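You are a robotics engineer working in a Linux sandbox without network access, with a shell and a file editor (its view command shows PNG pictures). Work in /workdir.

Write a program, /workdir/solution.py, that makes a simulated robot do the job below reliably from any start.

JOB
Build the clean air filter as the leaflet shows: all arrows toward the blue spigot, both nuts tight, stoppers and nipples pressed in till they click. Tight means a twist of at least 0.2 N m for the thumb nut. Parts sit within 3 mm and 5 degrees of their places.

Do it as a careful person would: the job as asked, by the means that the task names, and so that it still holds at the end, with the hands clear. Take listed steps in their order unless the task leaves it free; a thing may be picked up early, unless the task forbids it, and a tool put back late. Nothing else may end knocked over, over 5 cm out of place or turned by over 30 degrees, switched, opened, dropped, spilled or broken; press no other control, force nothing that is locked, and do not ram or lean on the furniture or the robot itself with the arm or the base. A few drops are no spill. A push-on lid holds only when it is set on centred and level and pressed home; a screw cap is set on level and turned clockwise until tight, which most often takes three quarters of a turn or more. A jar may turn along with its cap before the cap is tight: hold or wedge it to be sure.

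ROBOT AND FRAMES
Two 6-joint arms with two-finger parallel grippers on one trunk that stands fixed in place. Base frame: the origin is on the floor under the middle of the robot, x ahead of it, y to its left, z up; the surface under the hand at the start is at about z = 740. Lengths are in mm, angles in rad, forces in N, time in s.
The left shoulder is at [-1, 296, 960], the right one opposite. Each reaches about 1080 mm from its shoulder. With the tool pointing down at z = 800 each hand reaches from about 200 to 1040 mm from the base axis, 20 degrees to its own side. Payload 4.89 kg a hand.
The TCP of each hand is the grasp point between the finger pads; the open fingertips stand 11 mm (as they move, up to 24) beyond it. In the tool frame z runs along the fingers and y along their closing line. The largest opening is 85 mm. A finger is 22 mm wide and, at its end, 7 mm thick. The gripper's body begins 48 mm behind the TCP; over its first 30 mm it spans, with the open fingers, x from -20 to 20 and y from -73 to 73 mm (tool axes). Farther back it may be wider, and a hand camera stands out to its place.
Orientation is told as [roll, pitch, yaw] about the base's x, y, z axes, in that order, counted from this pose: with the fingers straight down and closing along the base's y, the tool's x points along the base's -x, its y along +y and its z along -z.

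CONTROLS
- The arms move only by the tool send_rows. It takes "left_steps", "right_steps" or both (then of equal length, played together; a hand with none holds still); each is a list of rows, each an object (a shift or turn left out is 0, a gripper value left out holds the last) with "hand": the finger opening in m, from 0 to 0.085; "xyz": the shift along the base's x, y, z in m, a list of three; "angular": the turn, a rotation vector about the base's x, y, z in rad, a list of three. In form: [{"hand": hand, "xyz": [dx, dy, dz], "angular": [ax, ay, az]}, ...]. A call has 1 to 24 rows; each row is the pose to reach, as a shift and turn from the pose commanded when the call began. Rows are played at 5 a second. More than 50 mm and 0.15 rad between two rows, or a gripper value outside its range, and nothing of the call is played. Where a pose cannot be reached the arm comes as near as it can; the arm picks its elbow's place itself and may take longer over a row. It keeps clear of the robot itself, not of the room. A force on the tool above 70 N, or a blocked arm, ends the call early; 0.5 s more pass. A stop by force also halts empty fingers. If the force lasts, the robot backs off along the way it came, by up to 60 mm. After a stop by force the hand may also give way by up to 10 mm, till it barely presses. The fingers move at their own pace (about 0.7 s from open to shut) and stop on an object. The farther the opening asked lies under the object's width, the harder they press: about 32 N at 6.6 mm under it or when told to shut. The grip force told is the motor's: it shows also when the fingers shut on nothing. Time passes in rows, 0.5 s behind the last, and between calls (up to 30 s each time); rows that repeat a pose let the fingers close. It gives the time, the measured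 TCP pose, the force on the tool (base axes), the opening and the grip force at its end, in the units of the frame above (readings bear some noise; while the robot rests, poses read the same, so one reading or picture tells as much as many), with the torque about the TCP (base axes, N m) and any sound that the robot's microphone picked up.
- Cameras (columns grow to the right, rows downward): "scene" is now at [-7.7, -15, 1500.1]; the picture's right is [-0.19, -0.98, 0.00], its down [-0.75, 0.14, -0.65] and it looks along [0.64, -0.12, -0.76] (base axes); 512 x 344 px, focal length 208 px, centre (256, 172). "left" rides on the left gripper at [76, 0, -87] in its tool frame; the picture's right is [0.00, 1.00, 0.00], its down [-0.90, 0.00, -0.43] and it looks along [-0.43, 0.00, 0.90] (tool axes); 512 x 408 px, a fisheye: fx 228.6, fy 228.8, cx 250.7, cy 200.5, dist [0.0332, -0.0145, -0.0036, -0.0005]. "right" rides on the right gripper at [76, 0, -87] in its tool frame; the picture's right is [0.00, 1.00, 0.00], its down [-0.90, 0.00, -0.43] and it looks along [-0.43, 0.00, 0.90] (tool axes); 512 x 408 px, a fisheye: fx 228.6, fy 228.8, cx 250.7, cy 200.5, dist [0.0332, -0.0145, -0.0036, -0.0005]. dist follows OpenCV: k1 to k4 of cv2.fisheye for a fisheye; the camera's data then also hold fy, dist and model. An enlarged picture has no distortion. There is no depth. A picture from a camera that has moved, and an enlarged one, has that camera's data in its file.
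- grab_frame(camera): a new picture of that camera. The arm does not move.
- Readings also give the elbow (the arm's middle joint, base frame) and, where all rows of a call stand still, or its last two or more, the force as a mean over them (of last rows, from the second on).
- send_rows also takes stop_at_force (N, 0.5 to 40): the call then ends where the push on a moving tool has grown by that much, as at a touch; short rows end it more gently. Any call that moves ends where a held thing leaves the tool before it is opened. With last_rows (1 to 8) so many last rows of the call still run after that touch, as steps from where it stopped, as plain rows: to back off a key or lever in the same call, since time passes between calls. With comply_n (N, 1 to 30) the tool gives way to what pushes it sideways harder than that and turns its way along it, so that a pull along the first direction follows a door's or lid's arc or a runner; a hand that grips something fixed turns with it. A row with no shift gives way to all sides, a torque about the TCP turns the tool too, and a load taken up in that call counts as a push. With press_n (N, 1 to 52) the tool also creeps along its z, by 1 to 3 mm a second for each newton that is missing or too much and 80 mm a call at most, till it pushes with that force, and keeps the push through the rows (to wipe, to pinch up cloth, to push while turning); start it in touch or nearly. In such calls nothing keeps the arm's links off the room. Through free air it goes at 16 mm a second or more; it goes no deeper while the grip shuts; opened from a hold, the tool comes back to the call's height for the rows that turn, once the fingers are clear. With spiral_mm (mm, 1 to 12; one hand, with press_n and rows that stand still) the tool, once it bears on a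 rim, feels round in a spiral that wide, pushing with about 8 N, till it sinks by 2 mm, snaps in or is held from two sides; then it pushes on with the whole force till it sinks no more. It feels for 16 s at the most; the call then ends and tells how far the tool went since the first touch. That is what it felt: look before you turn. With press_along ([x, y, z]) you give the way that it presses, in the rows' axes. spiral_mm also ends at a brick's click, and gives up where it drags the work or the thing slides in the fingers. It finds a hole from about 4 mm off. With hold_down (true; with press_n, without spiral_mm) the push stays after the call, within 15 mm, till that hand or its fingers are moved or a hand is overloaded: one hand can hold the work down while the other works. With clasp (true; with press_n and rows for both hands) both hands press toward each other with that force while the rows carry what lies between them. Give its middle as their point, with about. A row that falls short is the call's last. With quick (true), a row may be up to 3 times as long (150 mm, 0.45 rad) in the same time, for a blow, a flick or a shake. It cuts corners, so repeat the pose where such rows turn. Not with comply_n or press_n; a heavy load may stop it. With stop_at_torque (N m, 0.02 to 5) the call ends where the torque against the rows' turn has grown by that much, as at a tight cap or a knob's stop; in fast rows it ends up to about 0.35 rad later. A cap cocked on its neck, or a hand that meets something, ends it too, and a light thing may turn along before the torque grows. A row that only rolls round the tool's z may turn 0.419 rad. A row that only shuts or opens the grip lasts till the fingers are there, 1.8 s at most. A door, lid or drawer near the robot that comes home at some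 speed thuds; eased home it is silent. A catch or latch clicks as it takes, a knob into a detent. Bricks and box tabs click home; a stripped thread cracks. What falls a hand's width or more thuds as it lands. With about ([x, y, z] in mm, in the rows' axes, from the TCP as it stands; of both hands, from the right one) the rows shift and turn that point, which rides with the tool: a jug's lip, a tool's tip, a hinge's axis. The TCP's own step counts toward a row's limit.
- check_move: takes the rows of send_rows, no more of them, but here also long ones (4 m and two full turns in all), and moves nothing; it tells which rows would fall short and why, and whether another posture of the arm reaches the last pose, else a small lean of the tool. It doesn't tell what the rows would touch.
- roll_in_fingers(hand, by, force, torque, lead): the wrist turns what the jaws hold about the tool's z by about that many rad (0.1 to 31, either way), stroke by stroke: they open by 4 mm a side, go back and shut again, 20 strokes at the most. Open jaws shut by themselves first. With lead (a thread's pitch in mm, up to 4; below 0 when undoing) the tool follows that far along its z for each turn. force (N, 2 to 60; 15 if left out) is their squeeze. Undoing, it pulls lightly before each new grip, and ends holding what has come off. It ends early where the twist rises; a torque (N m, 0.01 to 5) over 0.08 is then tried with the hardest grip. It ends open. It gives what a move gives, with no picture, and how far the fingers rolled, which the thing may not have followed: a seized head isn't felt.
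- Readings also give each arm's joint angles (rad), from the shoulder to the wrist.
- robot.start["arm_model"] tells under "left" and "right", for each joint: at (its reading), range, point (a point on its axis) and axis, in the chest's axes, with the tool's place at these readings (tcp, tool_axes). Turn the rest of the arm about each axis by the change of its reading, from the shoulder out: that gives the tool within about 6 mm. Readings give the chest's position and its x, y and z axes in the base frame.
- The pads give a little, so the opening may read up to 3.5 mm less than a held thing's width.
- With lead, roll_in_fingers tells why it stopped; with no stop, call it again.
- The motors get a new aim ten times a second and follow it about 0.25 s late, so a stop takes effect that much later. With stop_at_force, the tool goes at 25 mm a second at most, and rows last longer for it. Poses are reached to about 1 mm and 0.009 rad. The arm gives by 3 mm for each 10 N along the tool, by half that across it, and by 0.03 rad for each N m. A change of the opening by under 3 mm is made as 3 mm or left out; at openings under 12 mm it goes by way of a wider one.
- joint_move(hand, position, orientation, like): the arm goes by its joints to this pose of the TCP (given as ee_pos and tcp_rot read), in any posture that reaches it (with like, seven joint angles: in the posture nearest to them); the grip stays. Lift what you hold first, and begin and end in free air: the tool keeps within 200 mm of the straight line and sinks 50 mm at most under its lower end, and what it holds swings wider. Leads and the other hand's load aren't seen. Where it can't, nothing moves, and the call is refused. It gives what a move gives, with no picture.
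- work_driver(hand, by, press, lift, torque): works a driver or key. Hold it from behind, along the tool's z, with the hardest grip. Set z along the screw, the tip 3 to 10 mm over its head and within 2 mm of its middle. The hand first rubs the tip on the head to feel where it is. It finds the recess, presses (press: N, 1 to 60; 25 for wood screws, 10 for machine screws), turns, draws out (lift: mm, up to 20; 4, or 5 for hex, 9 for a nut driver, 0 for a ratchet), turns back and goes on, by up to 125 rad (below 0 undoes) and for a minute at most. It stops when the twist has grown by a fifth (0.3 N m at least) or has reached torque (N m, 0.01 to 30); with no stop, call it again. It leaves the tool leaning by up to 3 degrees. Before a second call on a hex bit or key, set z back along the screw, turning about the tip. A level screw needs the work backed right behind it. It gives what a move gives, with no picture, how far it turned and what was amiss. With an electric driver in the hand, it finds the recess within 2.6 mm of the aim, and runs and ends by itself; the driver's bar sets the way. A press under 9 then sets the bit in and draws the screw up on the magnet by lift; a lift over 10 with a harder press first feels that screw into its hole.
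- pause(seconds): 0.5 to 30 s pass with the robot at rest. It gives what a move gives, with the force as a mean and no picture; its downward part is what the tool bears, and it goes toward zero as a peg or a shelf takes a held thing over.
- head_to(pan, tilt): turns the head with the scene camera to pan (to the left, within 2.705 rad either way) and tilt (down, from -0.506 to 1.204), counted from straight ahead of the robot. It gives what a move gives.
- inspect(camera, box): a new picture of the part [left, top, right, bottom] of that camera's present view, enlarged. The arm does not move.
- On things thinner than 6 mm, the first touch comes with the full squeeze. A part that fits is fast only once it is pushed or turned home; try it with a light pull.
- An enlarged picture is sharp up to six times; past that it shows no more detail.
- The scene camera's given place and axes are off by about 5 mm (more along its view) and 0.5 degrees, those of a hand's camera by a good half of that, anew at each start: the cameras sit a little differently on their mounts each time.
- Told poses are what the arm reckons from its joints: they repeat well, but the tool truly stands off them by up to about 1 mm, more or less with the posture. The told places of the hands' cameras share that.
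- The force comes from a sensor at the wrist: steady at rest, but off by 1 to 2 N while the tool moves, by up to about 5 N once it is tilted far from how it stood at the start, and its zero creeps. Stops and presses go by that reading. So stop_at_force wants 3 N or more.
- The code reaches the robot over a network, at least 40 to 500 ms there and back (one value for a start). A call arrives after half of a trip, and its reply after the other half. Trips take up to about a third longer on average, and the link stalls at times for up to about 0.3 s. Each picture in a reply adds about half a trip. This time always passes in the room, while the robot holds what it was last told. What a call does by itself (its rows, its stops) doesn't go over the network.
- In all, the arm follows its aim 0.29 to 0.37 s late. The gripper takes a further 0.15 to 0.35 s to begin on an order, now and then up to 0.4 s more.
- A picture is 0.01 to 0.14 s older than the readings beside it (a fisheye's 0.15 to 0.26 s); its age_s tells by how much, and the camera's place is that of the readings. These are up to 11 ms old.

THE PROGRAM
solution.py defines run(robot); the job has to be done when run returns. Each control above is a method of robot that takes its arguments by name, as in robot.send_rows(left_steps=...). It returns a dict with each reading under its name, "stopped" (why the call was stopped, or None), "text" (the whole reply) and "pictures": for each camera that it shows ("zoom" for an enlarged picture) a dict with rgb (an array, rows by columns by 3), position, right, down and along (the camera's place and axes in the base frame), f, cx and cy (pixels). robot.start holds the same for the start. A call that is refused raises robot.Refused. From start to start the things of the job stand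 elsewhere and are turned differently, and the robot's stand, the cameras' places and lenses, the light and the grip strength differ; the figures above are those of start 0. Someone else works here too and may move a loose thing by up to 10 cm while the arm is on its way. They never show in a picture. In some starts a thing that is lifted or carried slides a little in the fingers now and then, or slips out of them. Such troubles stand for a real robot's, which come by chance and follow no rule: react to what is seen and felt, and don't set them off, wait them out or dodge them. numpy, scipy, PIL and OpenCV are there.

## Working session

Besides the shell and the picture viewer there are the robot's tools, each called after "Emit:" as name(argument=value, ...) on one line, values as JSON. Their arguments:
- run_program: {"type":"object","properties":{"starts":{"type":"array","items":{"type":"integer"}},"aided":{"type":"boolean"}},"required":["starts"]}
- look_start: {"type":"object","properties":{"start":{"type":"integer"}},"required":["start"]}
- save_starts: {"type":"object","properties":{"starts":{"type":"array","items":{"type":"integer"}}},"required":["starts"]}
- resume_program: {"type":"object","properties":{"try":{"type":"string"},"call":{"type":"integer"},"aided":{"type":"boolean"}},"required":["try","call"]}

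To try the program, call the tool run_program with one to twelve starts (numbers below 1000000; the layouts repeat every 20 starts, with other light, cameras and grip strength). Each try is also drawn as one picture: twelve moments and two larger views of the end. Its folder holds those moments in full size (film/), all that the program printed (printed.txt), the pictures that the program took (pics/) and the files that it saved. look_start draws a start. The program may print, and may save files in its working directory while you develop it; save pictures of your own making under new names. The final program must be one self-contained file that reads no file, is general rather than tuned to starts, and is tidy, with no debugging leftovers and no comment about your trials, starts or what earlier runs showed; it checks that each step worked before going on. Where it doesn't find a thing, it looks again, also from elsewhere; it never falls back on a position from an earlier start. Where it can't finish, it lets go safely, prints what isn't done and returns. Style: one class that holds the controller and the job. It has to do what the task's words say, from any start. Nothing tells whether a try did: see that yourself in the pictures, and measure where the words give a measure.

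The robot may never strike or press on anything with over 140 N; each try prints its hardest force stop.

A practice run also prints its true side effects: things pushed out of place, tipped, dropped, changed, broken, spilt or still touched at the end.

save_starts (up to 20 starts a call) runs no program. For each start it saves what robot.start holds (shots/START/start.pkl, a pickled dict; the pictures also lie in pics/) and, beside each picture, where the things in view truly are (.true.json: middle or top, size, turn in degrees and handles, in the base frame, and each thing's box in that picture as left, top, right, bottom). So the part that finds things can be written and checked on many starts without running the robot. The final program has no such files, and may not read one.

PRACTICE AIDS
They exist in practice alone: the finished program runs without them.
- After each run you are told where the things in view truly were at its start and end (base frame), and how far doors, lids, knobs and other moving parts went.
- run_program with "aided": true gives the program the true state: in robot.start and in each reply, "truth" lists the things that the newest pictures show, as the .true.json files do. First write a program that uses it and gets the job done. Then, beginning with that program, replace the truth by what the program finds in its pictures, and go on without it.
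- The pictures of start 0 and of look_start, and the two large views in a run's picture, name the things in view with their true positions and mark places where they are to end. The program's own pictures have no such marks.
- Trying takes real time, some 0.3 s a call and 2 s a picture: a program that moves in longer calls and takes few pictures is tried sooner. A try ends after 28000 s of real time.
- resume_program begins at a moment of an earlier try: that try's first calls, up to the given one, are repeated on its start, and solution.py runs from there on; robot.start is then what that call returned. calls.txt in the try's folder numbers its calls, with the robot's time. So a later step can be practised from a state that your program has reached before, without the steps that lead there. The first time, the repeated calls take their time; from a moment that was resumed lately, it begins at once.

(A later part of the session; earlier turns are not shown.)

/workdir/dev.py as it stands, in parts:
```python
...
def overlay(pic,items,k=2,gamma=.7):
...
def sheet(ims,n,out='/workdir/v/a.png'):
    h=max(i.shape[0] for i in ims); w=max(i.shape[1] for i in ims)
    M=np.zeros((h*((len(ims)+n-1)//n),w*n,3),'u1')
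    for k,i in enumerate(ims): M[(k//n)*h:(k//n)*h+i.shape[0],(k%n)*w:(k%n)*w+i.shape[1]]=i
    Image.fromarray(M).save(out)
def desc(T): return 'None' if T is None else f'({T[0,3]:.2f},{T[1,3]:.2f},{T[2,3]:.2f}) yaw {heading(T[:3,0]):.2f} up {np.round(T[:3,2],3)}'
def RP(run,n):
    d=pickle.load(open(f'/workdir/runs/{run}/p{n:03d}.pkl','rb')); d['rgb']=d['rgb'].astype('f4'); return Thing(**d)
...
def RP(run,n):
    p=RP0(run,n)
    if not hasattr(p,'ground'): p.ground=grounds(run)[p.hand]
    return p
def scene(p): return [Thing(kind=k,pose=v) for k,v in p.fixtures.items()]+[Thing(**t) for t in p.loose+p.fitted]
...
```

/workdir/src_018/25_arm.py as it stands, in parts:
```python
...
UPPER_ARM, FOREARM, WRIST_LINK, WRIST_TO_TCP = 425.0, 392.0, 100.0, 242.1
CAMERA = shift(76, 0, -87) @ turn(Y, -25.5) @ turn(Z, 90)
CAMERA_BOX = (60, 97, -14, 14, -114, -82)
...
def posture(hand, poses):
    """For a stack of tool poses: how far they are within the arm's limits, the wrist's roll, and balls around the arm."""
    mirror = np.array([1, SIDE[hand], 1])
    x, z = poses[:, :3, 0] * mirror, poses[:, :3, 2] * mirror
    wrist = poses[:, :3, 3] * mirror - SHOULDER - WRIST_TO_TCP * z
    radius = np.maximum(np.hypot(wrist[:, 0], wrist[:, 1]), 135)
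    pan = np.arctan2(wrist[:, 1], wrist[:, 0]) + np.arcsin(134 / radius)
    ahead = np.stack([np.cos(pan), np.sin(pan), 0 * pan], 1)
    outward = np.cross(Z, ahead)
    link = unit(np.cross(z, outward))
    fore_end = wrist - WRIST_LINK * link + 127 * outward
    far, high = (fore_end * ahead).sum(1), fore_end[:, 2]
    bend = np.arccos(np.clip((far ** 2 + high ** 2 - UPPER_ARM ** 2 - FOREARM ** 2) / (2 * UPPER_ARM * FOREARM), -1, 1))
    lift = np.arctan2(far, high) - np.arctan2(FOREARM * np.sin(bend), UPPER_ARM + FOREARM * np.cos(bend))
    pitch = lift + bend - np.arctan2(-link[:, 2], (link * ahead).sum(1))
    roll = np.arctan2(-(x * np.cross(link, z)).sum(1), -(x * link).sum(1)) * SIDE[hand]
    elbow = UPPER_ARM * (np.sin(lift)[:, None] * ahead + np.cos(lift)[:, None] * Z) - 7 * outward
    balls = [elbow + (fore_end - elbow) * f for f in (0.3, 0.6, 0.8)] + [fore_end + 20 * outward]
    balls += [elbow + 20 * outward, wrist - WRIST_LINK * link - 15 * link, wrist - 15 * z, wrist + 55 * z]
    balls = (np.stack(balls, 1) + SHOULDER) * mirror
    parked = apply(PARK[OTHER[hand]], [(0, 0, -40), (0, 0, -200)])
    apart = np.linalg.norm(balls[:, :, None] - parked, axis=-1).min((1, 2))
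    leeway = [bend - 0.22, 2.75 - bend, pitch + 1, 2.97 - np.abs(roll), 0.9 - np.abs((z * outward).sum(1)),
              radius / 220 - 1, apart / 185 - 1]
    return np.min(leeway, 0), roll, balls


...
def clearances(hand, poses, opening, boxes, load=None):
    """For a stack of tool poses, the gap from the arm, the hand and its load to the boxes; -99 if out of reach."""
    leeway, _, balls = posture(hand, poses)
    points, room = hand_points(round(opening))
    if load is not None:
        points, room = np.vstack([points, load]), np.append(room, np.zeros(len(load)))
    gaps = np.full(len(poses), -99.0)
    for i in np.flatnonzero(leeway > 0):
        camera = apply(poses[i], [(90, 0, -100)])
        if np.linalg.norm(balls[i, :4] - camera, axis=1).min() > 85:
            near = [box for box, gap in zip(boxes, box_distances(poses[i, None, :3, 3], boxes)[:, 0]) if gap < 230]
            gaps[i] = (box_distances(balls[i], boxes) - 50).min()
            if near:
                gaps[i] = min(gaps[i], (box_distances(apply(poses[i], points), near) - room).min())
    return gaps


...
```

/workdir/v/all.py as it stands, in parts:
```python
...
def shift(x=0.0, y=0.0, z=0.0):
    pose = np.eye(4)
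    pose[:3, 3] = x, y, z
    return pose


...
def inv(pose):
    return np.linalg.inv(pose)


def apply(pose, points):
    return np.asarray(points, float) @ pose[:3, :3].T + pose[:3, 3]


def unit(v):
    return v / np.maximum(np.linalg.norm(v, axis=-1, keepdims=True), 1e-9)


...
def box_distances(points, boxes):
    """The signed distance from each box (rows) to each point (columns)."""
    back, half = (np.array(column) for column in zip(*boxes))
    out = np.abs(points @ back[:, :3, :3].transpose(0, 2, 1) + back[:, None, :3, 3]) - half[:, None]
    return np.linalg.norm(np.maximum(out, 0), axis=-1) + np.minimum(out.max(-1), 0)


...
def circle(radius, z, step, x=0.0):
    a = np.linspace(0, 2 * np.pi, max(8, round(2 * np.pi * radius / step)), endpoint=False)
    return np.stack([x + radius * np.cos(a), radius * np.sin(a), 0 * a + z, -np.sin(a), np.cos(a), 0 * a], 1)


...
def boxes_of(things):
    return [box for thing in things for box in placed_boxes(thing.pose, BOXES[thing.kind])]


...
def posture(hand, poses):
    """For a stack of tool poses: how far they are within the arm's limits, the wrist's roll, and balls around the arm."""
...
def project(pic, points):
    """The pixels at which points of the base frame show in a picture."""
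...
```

View /workdir/runs/019_start805/film.png

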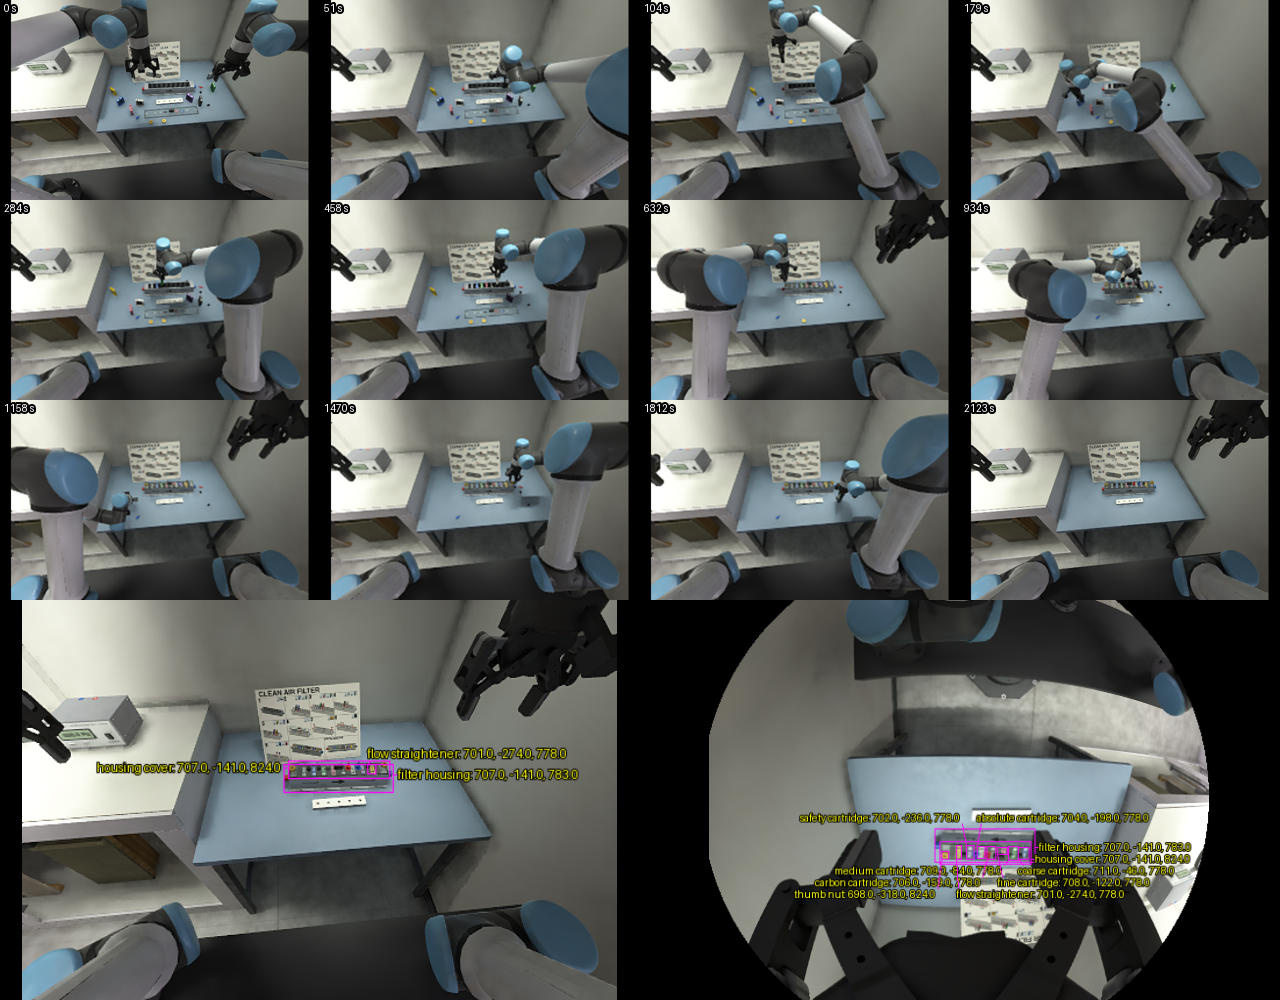

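```bash
cd /workdir; grep -l "leant" runs/01[3-9]_*/log.txt; grep -h "leant" runs/01[3-9]_*/log.txt | cut -c1-160; grep -n -B3 "TROUBLE.*does not get" runs/019_start815/log.txt | cut -c1-200 | head -12; grep -E "INJECT|TROUBLE|SURVEY t" runs/019_start815/log.txt | head -12 | cut -c1-420
```

```text
runs/018_start704/log.txt
runs/018_start713/log.txt
runs/019_start805/log.txt
   #133 t349.2 send_rows ['the left forearm leant on something, up to 32 N']
   #135 t350.8 send_rows ['the left forearm leant on something, up to 32 N']
   #219 t597.0 send_rows ['the left forearm leant on something, up to 11 N']
   #220 t599.3 send_rows ['the left forearm leant on something, up to 14 N']
   #316 t833.3 send_rows ['the left forearm leant on something, up to 18 N']
   #318 t834.9 send_rows ['the left forearm leant on something, up to 18 N']
   #397 t1075.9 send_rows ['the left forearm leant on something, up to 25 N']
   #399 t1081.3 send_rows ['the left forearm leant on something, up to 26 N']
   #183 t527.6 send_rows ['the right forearm leant on something, up to 62 N']
   #184 t529.0 send_rows ['the right forearm leant on something, up to 76 N']
   #185 t530.5 send_rows ['the right forearm leant on something, up to 74 N']
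   #504 t1623.3 send_rows ['the left forearm leant on something, up to 81 N', 'stops so far: 1', 'stopped in row 6 (left hand): the arm was blocked (forearm on 
228-  [330] #963 t3024 examine stopper 0.00 d [0. 0. 0.] r [0. 0. 0.] (786.3,30.9,748.6) yaw 90.0 up [ 0.01 -1.    0.  ]
229-LOOKFALLEN [331] [ 519.91 -500.89  740.  ] ['stopper']
230-LOOKFALLEN [334] [518.05 339.1  740.  ] ['stopper']
231:TROUBLE [334] #977 t3065.6 stopper: the left arm does not get there; tool (479.7,-201.0,1010.1) yaw 149.8 up [ 0.43 -0.26 -0.86] w 84.7
--
251-LOOKFALLEN [421] [888.51 129.92 740.  ] ['stopper']
252-LOOKFALLEN [424] [ 519.91 -500.89  740.  ] ['stopper']
253-LOOKFALLEN [427] [518.05 339.1  740.  ] ['stopper']
254:TROUBLE [427] #1209 t3963.3 stopper: the left arm does not get there; tool (480.7,-200.9,1010.4) yaw 149.7 up [ 0.43 -0.26 -0.87] w 84.7
--
272-LOOKFALLEN [510] [888.51 129.92 740.  ] ['stopper']
273-LOOKFALLEN [513] [ 519.91 -500.89  740.  ] ['stopper']
SURVEY t 102.0 [23] cover 539,-61 1.00; carbon  849,-137 0.93; medium  608,-304 0.90; flow st 661,185 0.90; safety  841,-389 0.87; coarse  751,386 0.85; fine ca 788,281 0.80; absolut 628,65 0.79; mesh gu 857,-232 0.78; thumb n 564,266 0.87; stopper 628,-250 0.86; stopper 849,22 0.82; thumb n 525,-342 0.82; stopper 675,-222 0.79; red nip 842,-47 0.79; blue ni 531,184 0.76; ?nut 676,150 0.54 MISSING []
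INJECT cartridge row 8/21 tool (722.1,-162.2,907.2) yaw -159.2 up [ 0.01 -0.   -1.  ]
TROUBLE [31] #93 t200.3 coarse cartridge: the held thing left the tool (injected); tool (722.1,-162.2,907.2) yaw -159.2 up [ 0.01 -0.   -1.  ] w 0.0
SURVEY t 669.7 [87] cover 539,-61 1.00; carbon  849,-137 0.94; safety  842,-390 0.91; medium  608,-304 0.90; flow st 661,185 0.90; fine ca 788,281 0.83; absolut 628,65 0.79; stopper 674,-222 0.91; thumb n 564,266 0.87; blue ni 530,184 0.84; stopper 849,22 0.82; thumb n 525,-342 0.82; red nip 841,-47 0.80; ?nut 676,150 0.54; stopper 775,-174 0.69; coarse  625,-263 0.83 MISSING []
INJECT cartridge row 5/13 tool (760.0,-201.4,927.3) yaw 177.4 up [ 0. -0. -1.]
TROUBLE [123] #374 t984.9 safety cartridge: the held thing left the tool (injected); tool (760.0,-201.4,927.3) yaw 177.4 up [ 0. -0. -1.] w 0.0
SURVEY t 1063.1 [134] cover 539,-61 1.00; flow st 661,185 0.90; stopper 674,-222 0.91; thumb n 564,266 0.87; blue ni 530,184 0.84; stopper 849,22 0.82; thumb n 525,-342 0.82; red nip 841,-47 0.80; stopper 775,-174 0.69; ?nut 676,150 0.54; safety  836,-287 0.83 MISSING []
INJECT nut row 0/18 tool (590.8,240.1,800.7) yaw -147.6 up [-0.  0. -1.]
TROUBLE [164] #514 t1323.7 thumb nut: the held thing left the tool (injected); tool (590.8,240.1,800.7) yaw -147.6 up [-0.  0. -1.] w 0.0
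SURVEY t 1329.1 [165] stopper 674,-222 0.91; blue ni 530,184 0.84; stopper 849,22 0.82; thumb n 525,-342 0.82; red nip 841,-47 0.80; stopper 775,-174 0.69; thumb n 676,150 0.54 MISSING []
TROUBLE [171] #529 t1367.2 thumb nut: it is no longer where it was; tool (675.3,149.3,840.0) yaw 160.2 up [-0.    0.01 -1.  ] w 50.5
SURVEY t 1375.1 [174] stopper 674,-222 0.91; blue ni 531,184 0.85; stopper 849,22 0.82; thumb n 525,-342 0.82; red nip 841,-47 0.80; thumb n 564,267 0.77; stopper 775,-174 0.69 MISSING []
```

```bash
cd /workdir; grep -n -B5 -A3 "#183" runs/018_start713/log.txt | cut -c1-200; cat > t42.py <<'E'
from dev import *
def show(run,n,dz,hand,T=None):
    p=RP(run,n); T=shift(z=dz)@p.tool if T is None else T; tab=p.fixtures['table']; print(run,n,desc(T))
    lee,roll,balls=posture(hand,T[None]); print(apply(inv(tab),balls[0])[[2,3,5,6]].round(0).tolist())
    print((box_distances(balls[0],boxes_of([Thing(kind='table',pose=tab)]))-50).round(0).min(0))
show('019_start805',145,-20,'left'); show('018_start704',49,0,'left'); show('018_start704',103,0,'left')
E
python3 t42.py
```

```text
28-  [74] #169 t485 examine cartridge 0.74 d [ 0.04  0.16 -0.08] r [ 0.   -0.   -0.05] (570.8,-458.9,747.4) yaw 92.7 up [-0.79  0.61  0.  ]
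29-PLAN mesh guard at [ 570.8  -458.86  747.44] up [-0.79  0.61  0.  ] right w55.0 o69.0 tilt 40>50 cam high cost 12.4 relay [ 558.97 -454.    770.  ] 0.3s #169
30-  [75] #172 t501 confirm cartridge fill 1.00 [-0.04  0.02  0.25 -0.32] 0.74 d [0.03 0.19 0.  ] r [ 0.    0.   -0.17] 
31-  [75] #175 t509 grasp cartridge 55.20 d [-0.71 -0.64  0.27] r [-0.1  -0.27 -0.23] 
32-  [76] #179 t521 grip cartridge 0.77 d [ 0.5  -0.3   0.79] r [0.12 0.67 0.64] 
33:   #183 t527.6 send_rows ['the right forearm leant on something, up to 62 N']
34-   #184 t529.0 send_rows ['the right forearm leant on something, up to 76 N']
35-   #185 t530.5 send_rows ['the right forearm leant on something, up to 74 N']
36-  [80] #197 t562 examine cartridge 0.79 d [-1.28  0.52 -0.92] r [-0.    0.    0.67] (557.7,-453.5,769.1) yaw 135.7 up [-0.  0.  1.]
019_start805 145 (609.80,179.70,767.00) yaw 89.53 up [ 0.02 -0.64 -0.77]
[[-294.0, 572.0, 288.0], [-259.0, 595.0, 219.0], [-261.0, 448.0, 220.0], [-147.0, 467.0, 225.0]]
[255. 143.  73.   4. 371.  33.  24.  38.]
018_start704 49 (853.30,249.70,769.50) yaw -89.99 up [ 0.01 -0.65 -0.76]
[[-131.0, 581.0, 270.0], [-70.0, 610.0, 225.0], [-63.0, 463.0, 227.0], [50.0, 489.0, 226.0]]
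[167. 100.  55.  10. 245.  28.  14.  16.]
018_start704 103 (852.40,259.20,766.70) yaw -89.47 up [ 0.01 -0.64 -0.77]
[[-131.0, 587.0, 270.0], [-71.0, 617.0, 225.0], [-62.0, 470.0, 227.0], [51.0, 497.0, 224.0]]
[167. 100.  55.  10. 244.  24.  10.   8.]
```

```bash
cd /workdir; cat >> t42.py <<'E'
print()
show('018_start713',76,-35,'right'); p=RP('018_start713',76); T=shift(z=-35)@p.tool; b=posture('right',T[None])[2][0]; print(b.round(0)); things=scene(p)
for t in things: 
    d=(box_distances(b,boxes_of([t]))-50).min(0)
    if d.min()<40: print(t.kind,d.round(0))
print(desc(p.fixtures['leaflet']),desc(p.fixtures['table']))
sheet([overlay(RP('018_start713',n),[],1) for n in (1,2,3,4)],2)
E
python3 t42.py | tail -16
```

```text
[[-131.0, 587.0, 270.0], [-71.0, 617.0, 225.0], [-62.0, 470.0, 227.0], [51.0, 497.0, 224.0]]
[167. 100.  55.  10. 244.  24.  10.   8.]

018_start713 76 (548.90,-441.60,771.70) yaw -44.78 up [ 0.54 -0.54 -0.64]
[[-307.0, -260.0, 199.0], [-315.0, -280.0, 121.0], [-318.0, -132.0, 111.0], [-240.0, -129.0, 197.0]]
[199. 199. 151.  73. 178.  63. 149. 104.]
[[ 359. -434. 1134.]
 [ 349. -433. 1017.]
 [ 342. -432.  939.]
 [ 334. -452.  861.]
 [ 368. -454. 1252.]
 [ 333. -304.  851.]
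 [ 410. -302.  937.]
 [ 448. -340.  892.]]
cartridge [284. 167.  90.  14. 402.  79. 136.  95.]
(751.87,-257.05,744.00) yaw 5.92 up [0.48 0.05 0.88] (651.47,-174.82,740.00) yaw -0.51 up [0. 0. 1.]
```

View /workdir/v/a.png

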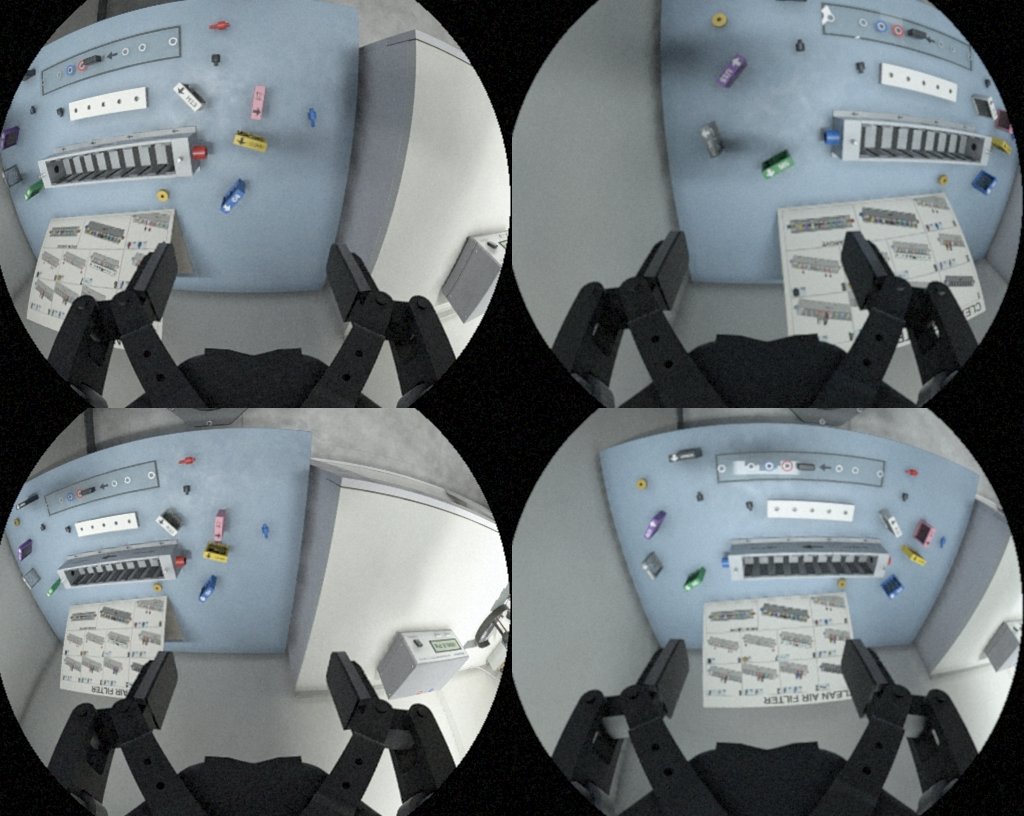

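```bash
cd /workdir; (OMP_NUM_THREADS=1 python3 t5.py 0 2 4 6 8 10 12 14 16 18 > v/o0.txt 2>&1 & OMP_NUM_THREADS=1 python3 t5.py 1 3 5 7 9 11 13 15 17 19 > v/o1.txt 2>&1; wait); sort -n v/o0.txt v/o1.txt | sed 's/ [0-9]*s$//' > v/plan_old.txt
python3 - <<'E'
p='src/25_arm.py'; s=open(p).read()
s=s.replace("gaps[i] = (box_distances(balls[i], boxes) - 50).min()","gaps[i] = (box_distances(balls[i], boxes) - BALL_RADII).min()")
s=s.replace("CAMERA = shift(76","BALL_RADII = np.array([55, 55, 58, 80, 60, 58, 56, 50])\nCAMERA = shift(76",1)
open(p,'w').write(s)
E
(OMP_NUM_THREADS=1 python3 t5.py 0 2 4 6 8 10 12 14 16 18 > v/o0.txt 2>&1 & OMP_NUM_THREADS=1 python3 t5.py 1 3 5 7 9 11 13 15 17 19 > v/o1.txt 2>&1; wait); sort -n v/o0.txt v/o1.txt | sed 's/ [0-9]*s$//' > v/plan_new.txt; grep -c NONE v/plan_new.txt; git diff --no-index --word-diff=plain -U0 v/plan_old.txt v/plan_new.txt | grep -oE "^[0-9]+ |\[-[^]]*\]|\{\+[^}]*\}" | tr '\n' ' ' | cut -c1-3000
```

```text
0bash: git: command not found
```

```bash
cd /workdir; cat > cmp.py <<'E'
for a,b in zip(open('v/plan_old.txt'),open('v/plan_new.txt')):
    A,B=a.split(),b.split()
    if A!=B: print(A[0],'OLD',*[x for x in A if x not in B],'\n   NEW',*[x for x in B if x not in A])
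E
python3 cmp.py
```

```text
0 OLD med:Rw55r15>15lo/7+w16r15>15lo/4 
   NEW med:Rw55r30>30lo/10+w16r30>30lo/7
1 OLD saf:Rw55r30>30hi/8+w16r15>15hi/4 sto:Rw16r0>0/2+w16r40>50lo/12 blu:Rw16l0>0/2+w16l40>50hi/11 
   NEW car:w16r30>30lo/6 saf:Rw55r40>40hi/11+w16r30>30hi/7 sto:Rw16r20>20lo/4+w16r40>50lo/12 blu:Rw16l0>0/2+w16r40>50hi/12
2 OLD med:w16r30>30lo/8 saf:w16r40>40lo/9 
   NEW med:Rw16r40>40lo/9+w16l0>0/4 saf:Rw55r30>30lo/8+w16r30>30hi/10
3 OLD mes:w16r30>30lo/9 
   NEW mes:w16l40>40hi/10 sto:Rw16l0>0/1+w16l30>60hi/12
4 OLD mes:Rw55r15>15lo/7+w16r15>15lo/5 car:Rw16r30>30hi/5+w16r15>15hi/4 
   NEW mes:Rw55r30>30lo/10+w16r30>30lo/8 car:Rw16r40>40hi/8+w16r15>15hi/4
5 OLD mes:w16r15>15lo/6 med:w16r30>30hi/8 sto:Rw16r25>25lo/5+w16r40>50lo/12 blu:Rw16r0>0/1+w16r30>60hi/12 
   NEW mes:w16r30>30lo/9 med:Rw55r30>30hi/8+w16r30>30hi/7 sto:Rw21r0>0/6+w16r40>50hi/10 blu:Rw16r0>0/1+w16r40>50hi/10
6 OLD mes:Rw55r30>30lo/10+w16r15>15lo/5 
   NEW mes:Rw55r30>30lo/10+w16r30>30lo/8
7 OLD saf:Rw16r0>0/0+w16r0>0/2 sto:w16r40>50hi/12 
   NEW saf:Rw16r30>30lo/5+w16r0>0/2 sto:Rw16r36>36hi/11+w16r40>50lo/12
8 OLD med:Rw16r30>30lo/6+w16r0>0/2 saf:Rw55r30>30lo/8+w16r0>0/2 
   NEW med:Rw55r30>30hi/10+w16r15>15hi/4 saf:Rw55r40>40lo/11+w16r30>30hi/10
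9 OLD med:w16r40>40hi/9 sto:Rw16r0>0/1+w16r40>50hi/11 blu:Rw16r0>0/1+w16r30>60hi/11 
   NEW med:Rw55r30>30lo/8+w16l0>0/4 sto:Rw16r0>0/1+w16r40>50hi/10 blu:Rw16r0>0/1+w16r40>50hi/10
10 OLD sto:Rw16r25>25lo/5+w16r40>50hi/10 
   NEW saf:w16r30>30lo/6 sto:Rw21r0>0/5+w16r40>50hi/10
11 OLD car:w16r30>30lo/8 
   NEW car:Rw16r50>50lo/12+w16r0>0/2
12 OLD mes:w16r15>15lo/9 sto:Rw16l20>20lo/5+w16l30>60hi/11 sto:w16l40>50hi/10 red:Rw19l22>22lo/8+w16r40>50hi/12 
   NEW mes:w16r30>30lo/9 sto:Rw16l25>25lo/5+w16r40>50hi/12 sto:w16r40>50hi/10 red:Rw19r22>22lo/7+w16r40>50lo/12
13 OLD mes:Rw55r15>15lo/7+w16r0>0/3 
   NEW mes:Rw55r30>30lo/9+w16r0>0/3
14 OLD car:Rw16r40>40lo/8+w16r0>0/2 
   NEW car:Rw16r50>50hi/12+w16r15>15hi/4
15 OLD coa:Rw55l30>30lo/10+w16r15>15hi/5 sto:w16r30>60hi/11 
   NEW coa:Rw55l30>30lo/10+w16r15>15hi/8 saf:w16r30>30lo/6 sto:Rw16r0>0/0+w16r40>50lo/12
16 OLD mes:w16r15>15hi/7 thu:Rw26l15>15lo/4+w26l0>0/1 
   NEW mes:Rw16r30>30hi/7+w16r0>0/3 car:w16r30>30lo/6 thu:Rw26l15>15lo/4+w26l0>0/0
17 OLD 
   NEW med:Rw16r30>30lo/7+w16r0>0/4 car:w16r30>30lo/6 saf:Rw55r15>15lo/7+w16r30>30lo/7
18 OLD saf:Rw55r30>30lo/10+w16r0>0/2 blu:w16l50>40hi/11 
   NEW med:Rw16r30>30lo/6+w16l0>0/4 saf:Rw55r30>30lo/10+w16r15>15lo/4 blu:w16r40>50hi/12
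19 OLD med:w16r15>15lo/6 car:w16r30>30lo/8 blu:w16r30>60hi/12 
   NEW med:w16r30>30lo/8 car:Rw55r30>30lo/9+w16r30>30lo/7 saf:w16l30>30lo/8 blu:Rw16r0>0/1+w16r40>50hi/11
```

```bash
cd /workdir; cat > t43.py <<'E'
from dev import *
ims=[]
for run,n in (('018_start713',4),('019_start805',4)):
    p=RP(run,n); tab=RP(run,20).fixtures['table']; im=overlay(p,[],3,.5)
    for y,c in ((-520,(255,0,0)),(-550,(0,255,0)),(-580,(0,0,255))):
        for pts in ([(x,y,-740) for x in range(-900,-300,25)],[(380,y,z) for z in range(-100,500,25)],[(400,y,z) for z in range(-90,500,25)]):
            for q in (project(p,apply(tab,pts))+.5)*3-.5: cv2.circle(im,(int(q[0]),int(q[1])),1,c,-1)
    ims.append(im[:1100,:800])
sheet(ims,2)
E
python3 t43.py
```

```text
(no output)
```

View /workdir/v/a.png

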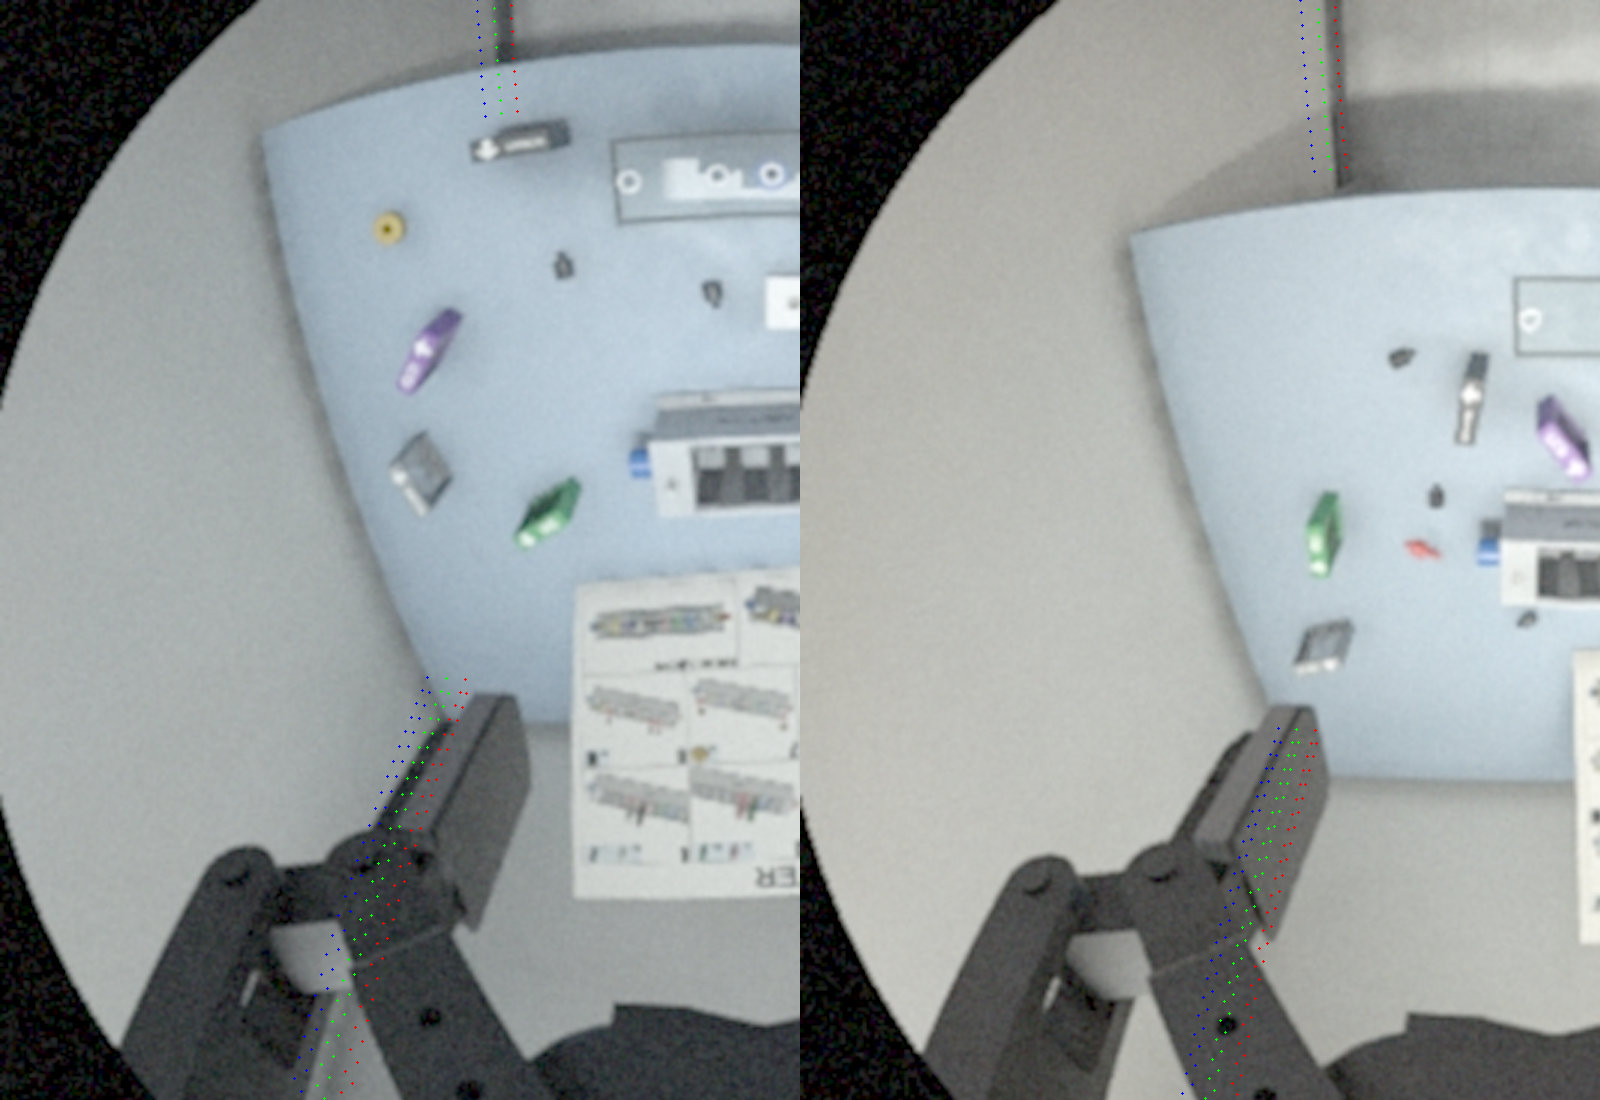

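```bash
cd /workdir; python3 - <<'E'
p='src/25_arm.py'; s=open(p).read()
s=s.replace("BALL_RADII = np.array([55, 55, 58, 80, 60, 58, 56, 50])\n","BALL_RADII = np.array([50, 50, 50, 50, 50, 50, 50, 57, 54, 50])\n")
s=s.replace('''    balls += [elbow + 20 * outward, wrist''','''    balls += [fore_end + 10 * outward + 30 * way for way in (unit(fore_end - elbow), -Z)]
    balls += [elbow + 20 * outward, wrist''')
open(p,'w').write(s)
E
(OMP_NUM_THREADS=1 python3 t5.py 0 2 4 6 8 10 12 14 16 18 > v/o0.txt 2>&1 & OMP_NUM_THREADS=1 python3 t5.py 1 3 5 7 9 11 13 15 17 19 > v/o1.txt 2>&1; wait); sort -n v/o0.txt v/o1.txt | sed 's/ [0-9]*s$//' > v/plan_new.txt; grep -c NONE v/plan_new.txt; python3 cmp.py
```

```text
0
1 OLD blu:Rw16l0>0/2+w16l40>50hi/11 
   NEW blu:Rw16l0>0/2+w16r40>50hi/12
3 OLD 
   NEW sto:Rw16l0>0/1+w16l30>60hi/12
12 OLD mes:w16r15>15lo/9 sto:Rw16l20>20lo/5+w16l30>60hi/11 sto:w16l40>50hi/10 red:Rw19l22>22lo/8+w16r40>50hi/12 
   NEW mes:w16r30>30lo/9 sto:Rw16l25>25lo/5+w16r40>50hi/12 sto:w16r40>50hi/10 red:Rw19r22>22lo/7+w16r40>50lo/12
16 OLD thu:Rw26l15>15lo/4+w26l0>0/1 
   NEW thu:Rw26l15>15lo/4+w26l0>0/0
18 OLD blu:w16l50>40hi/11 
   NEW blu:w16r40>50hi/12
```

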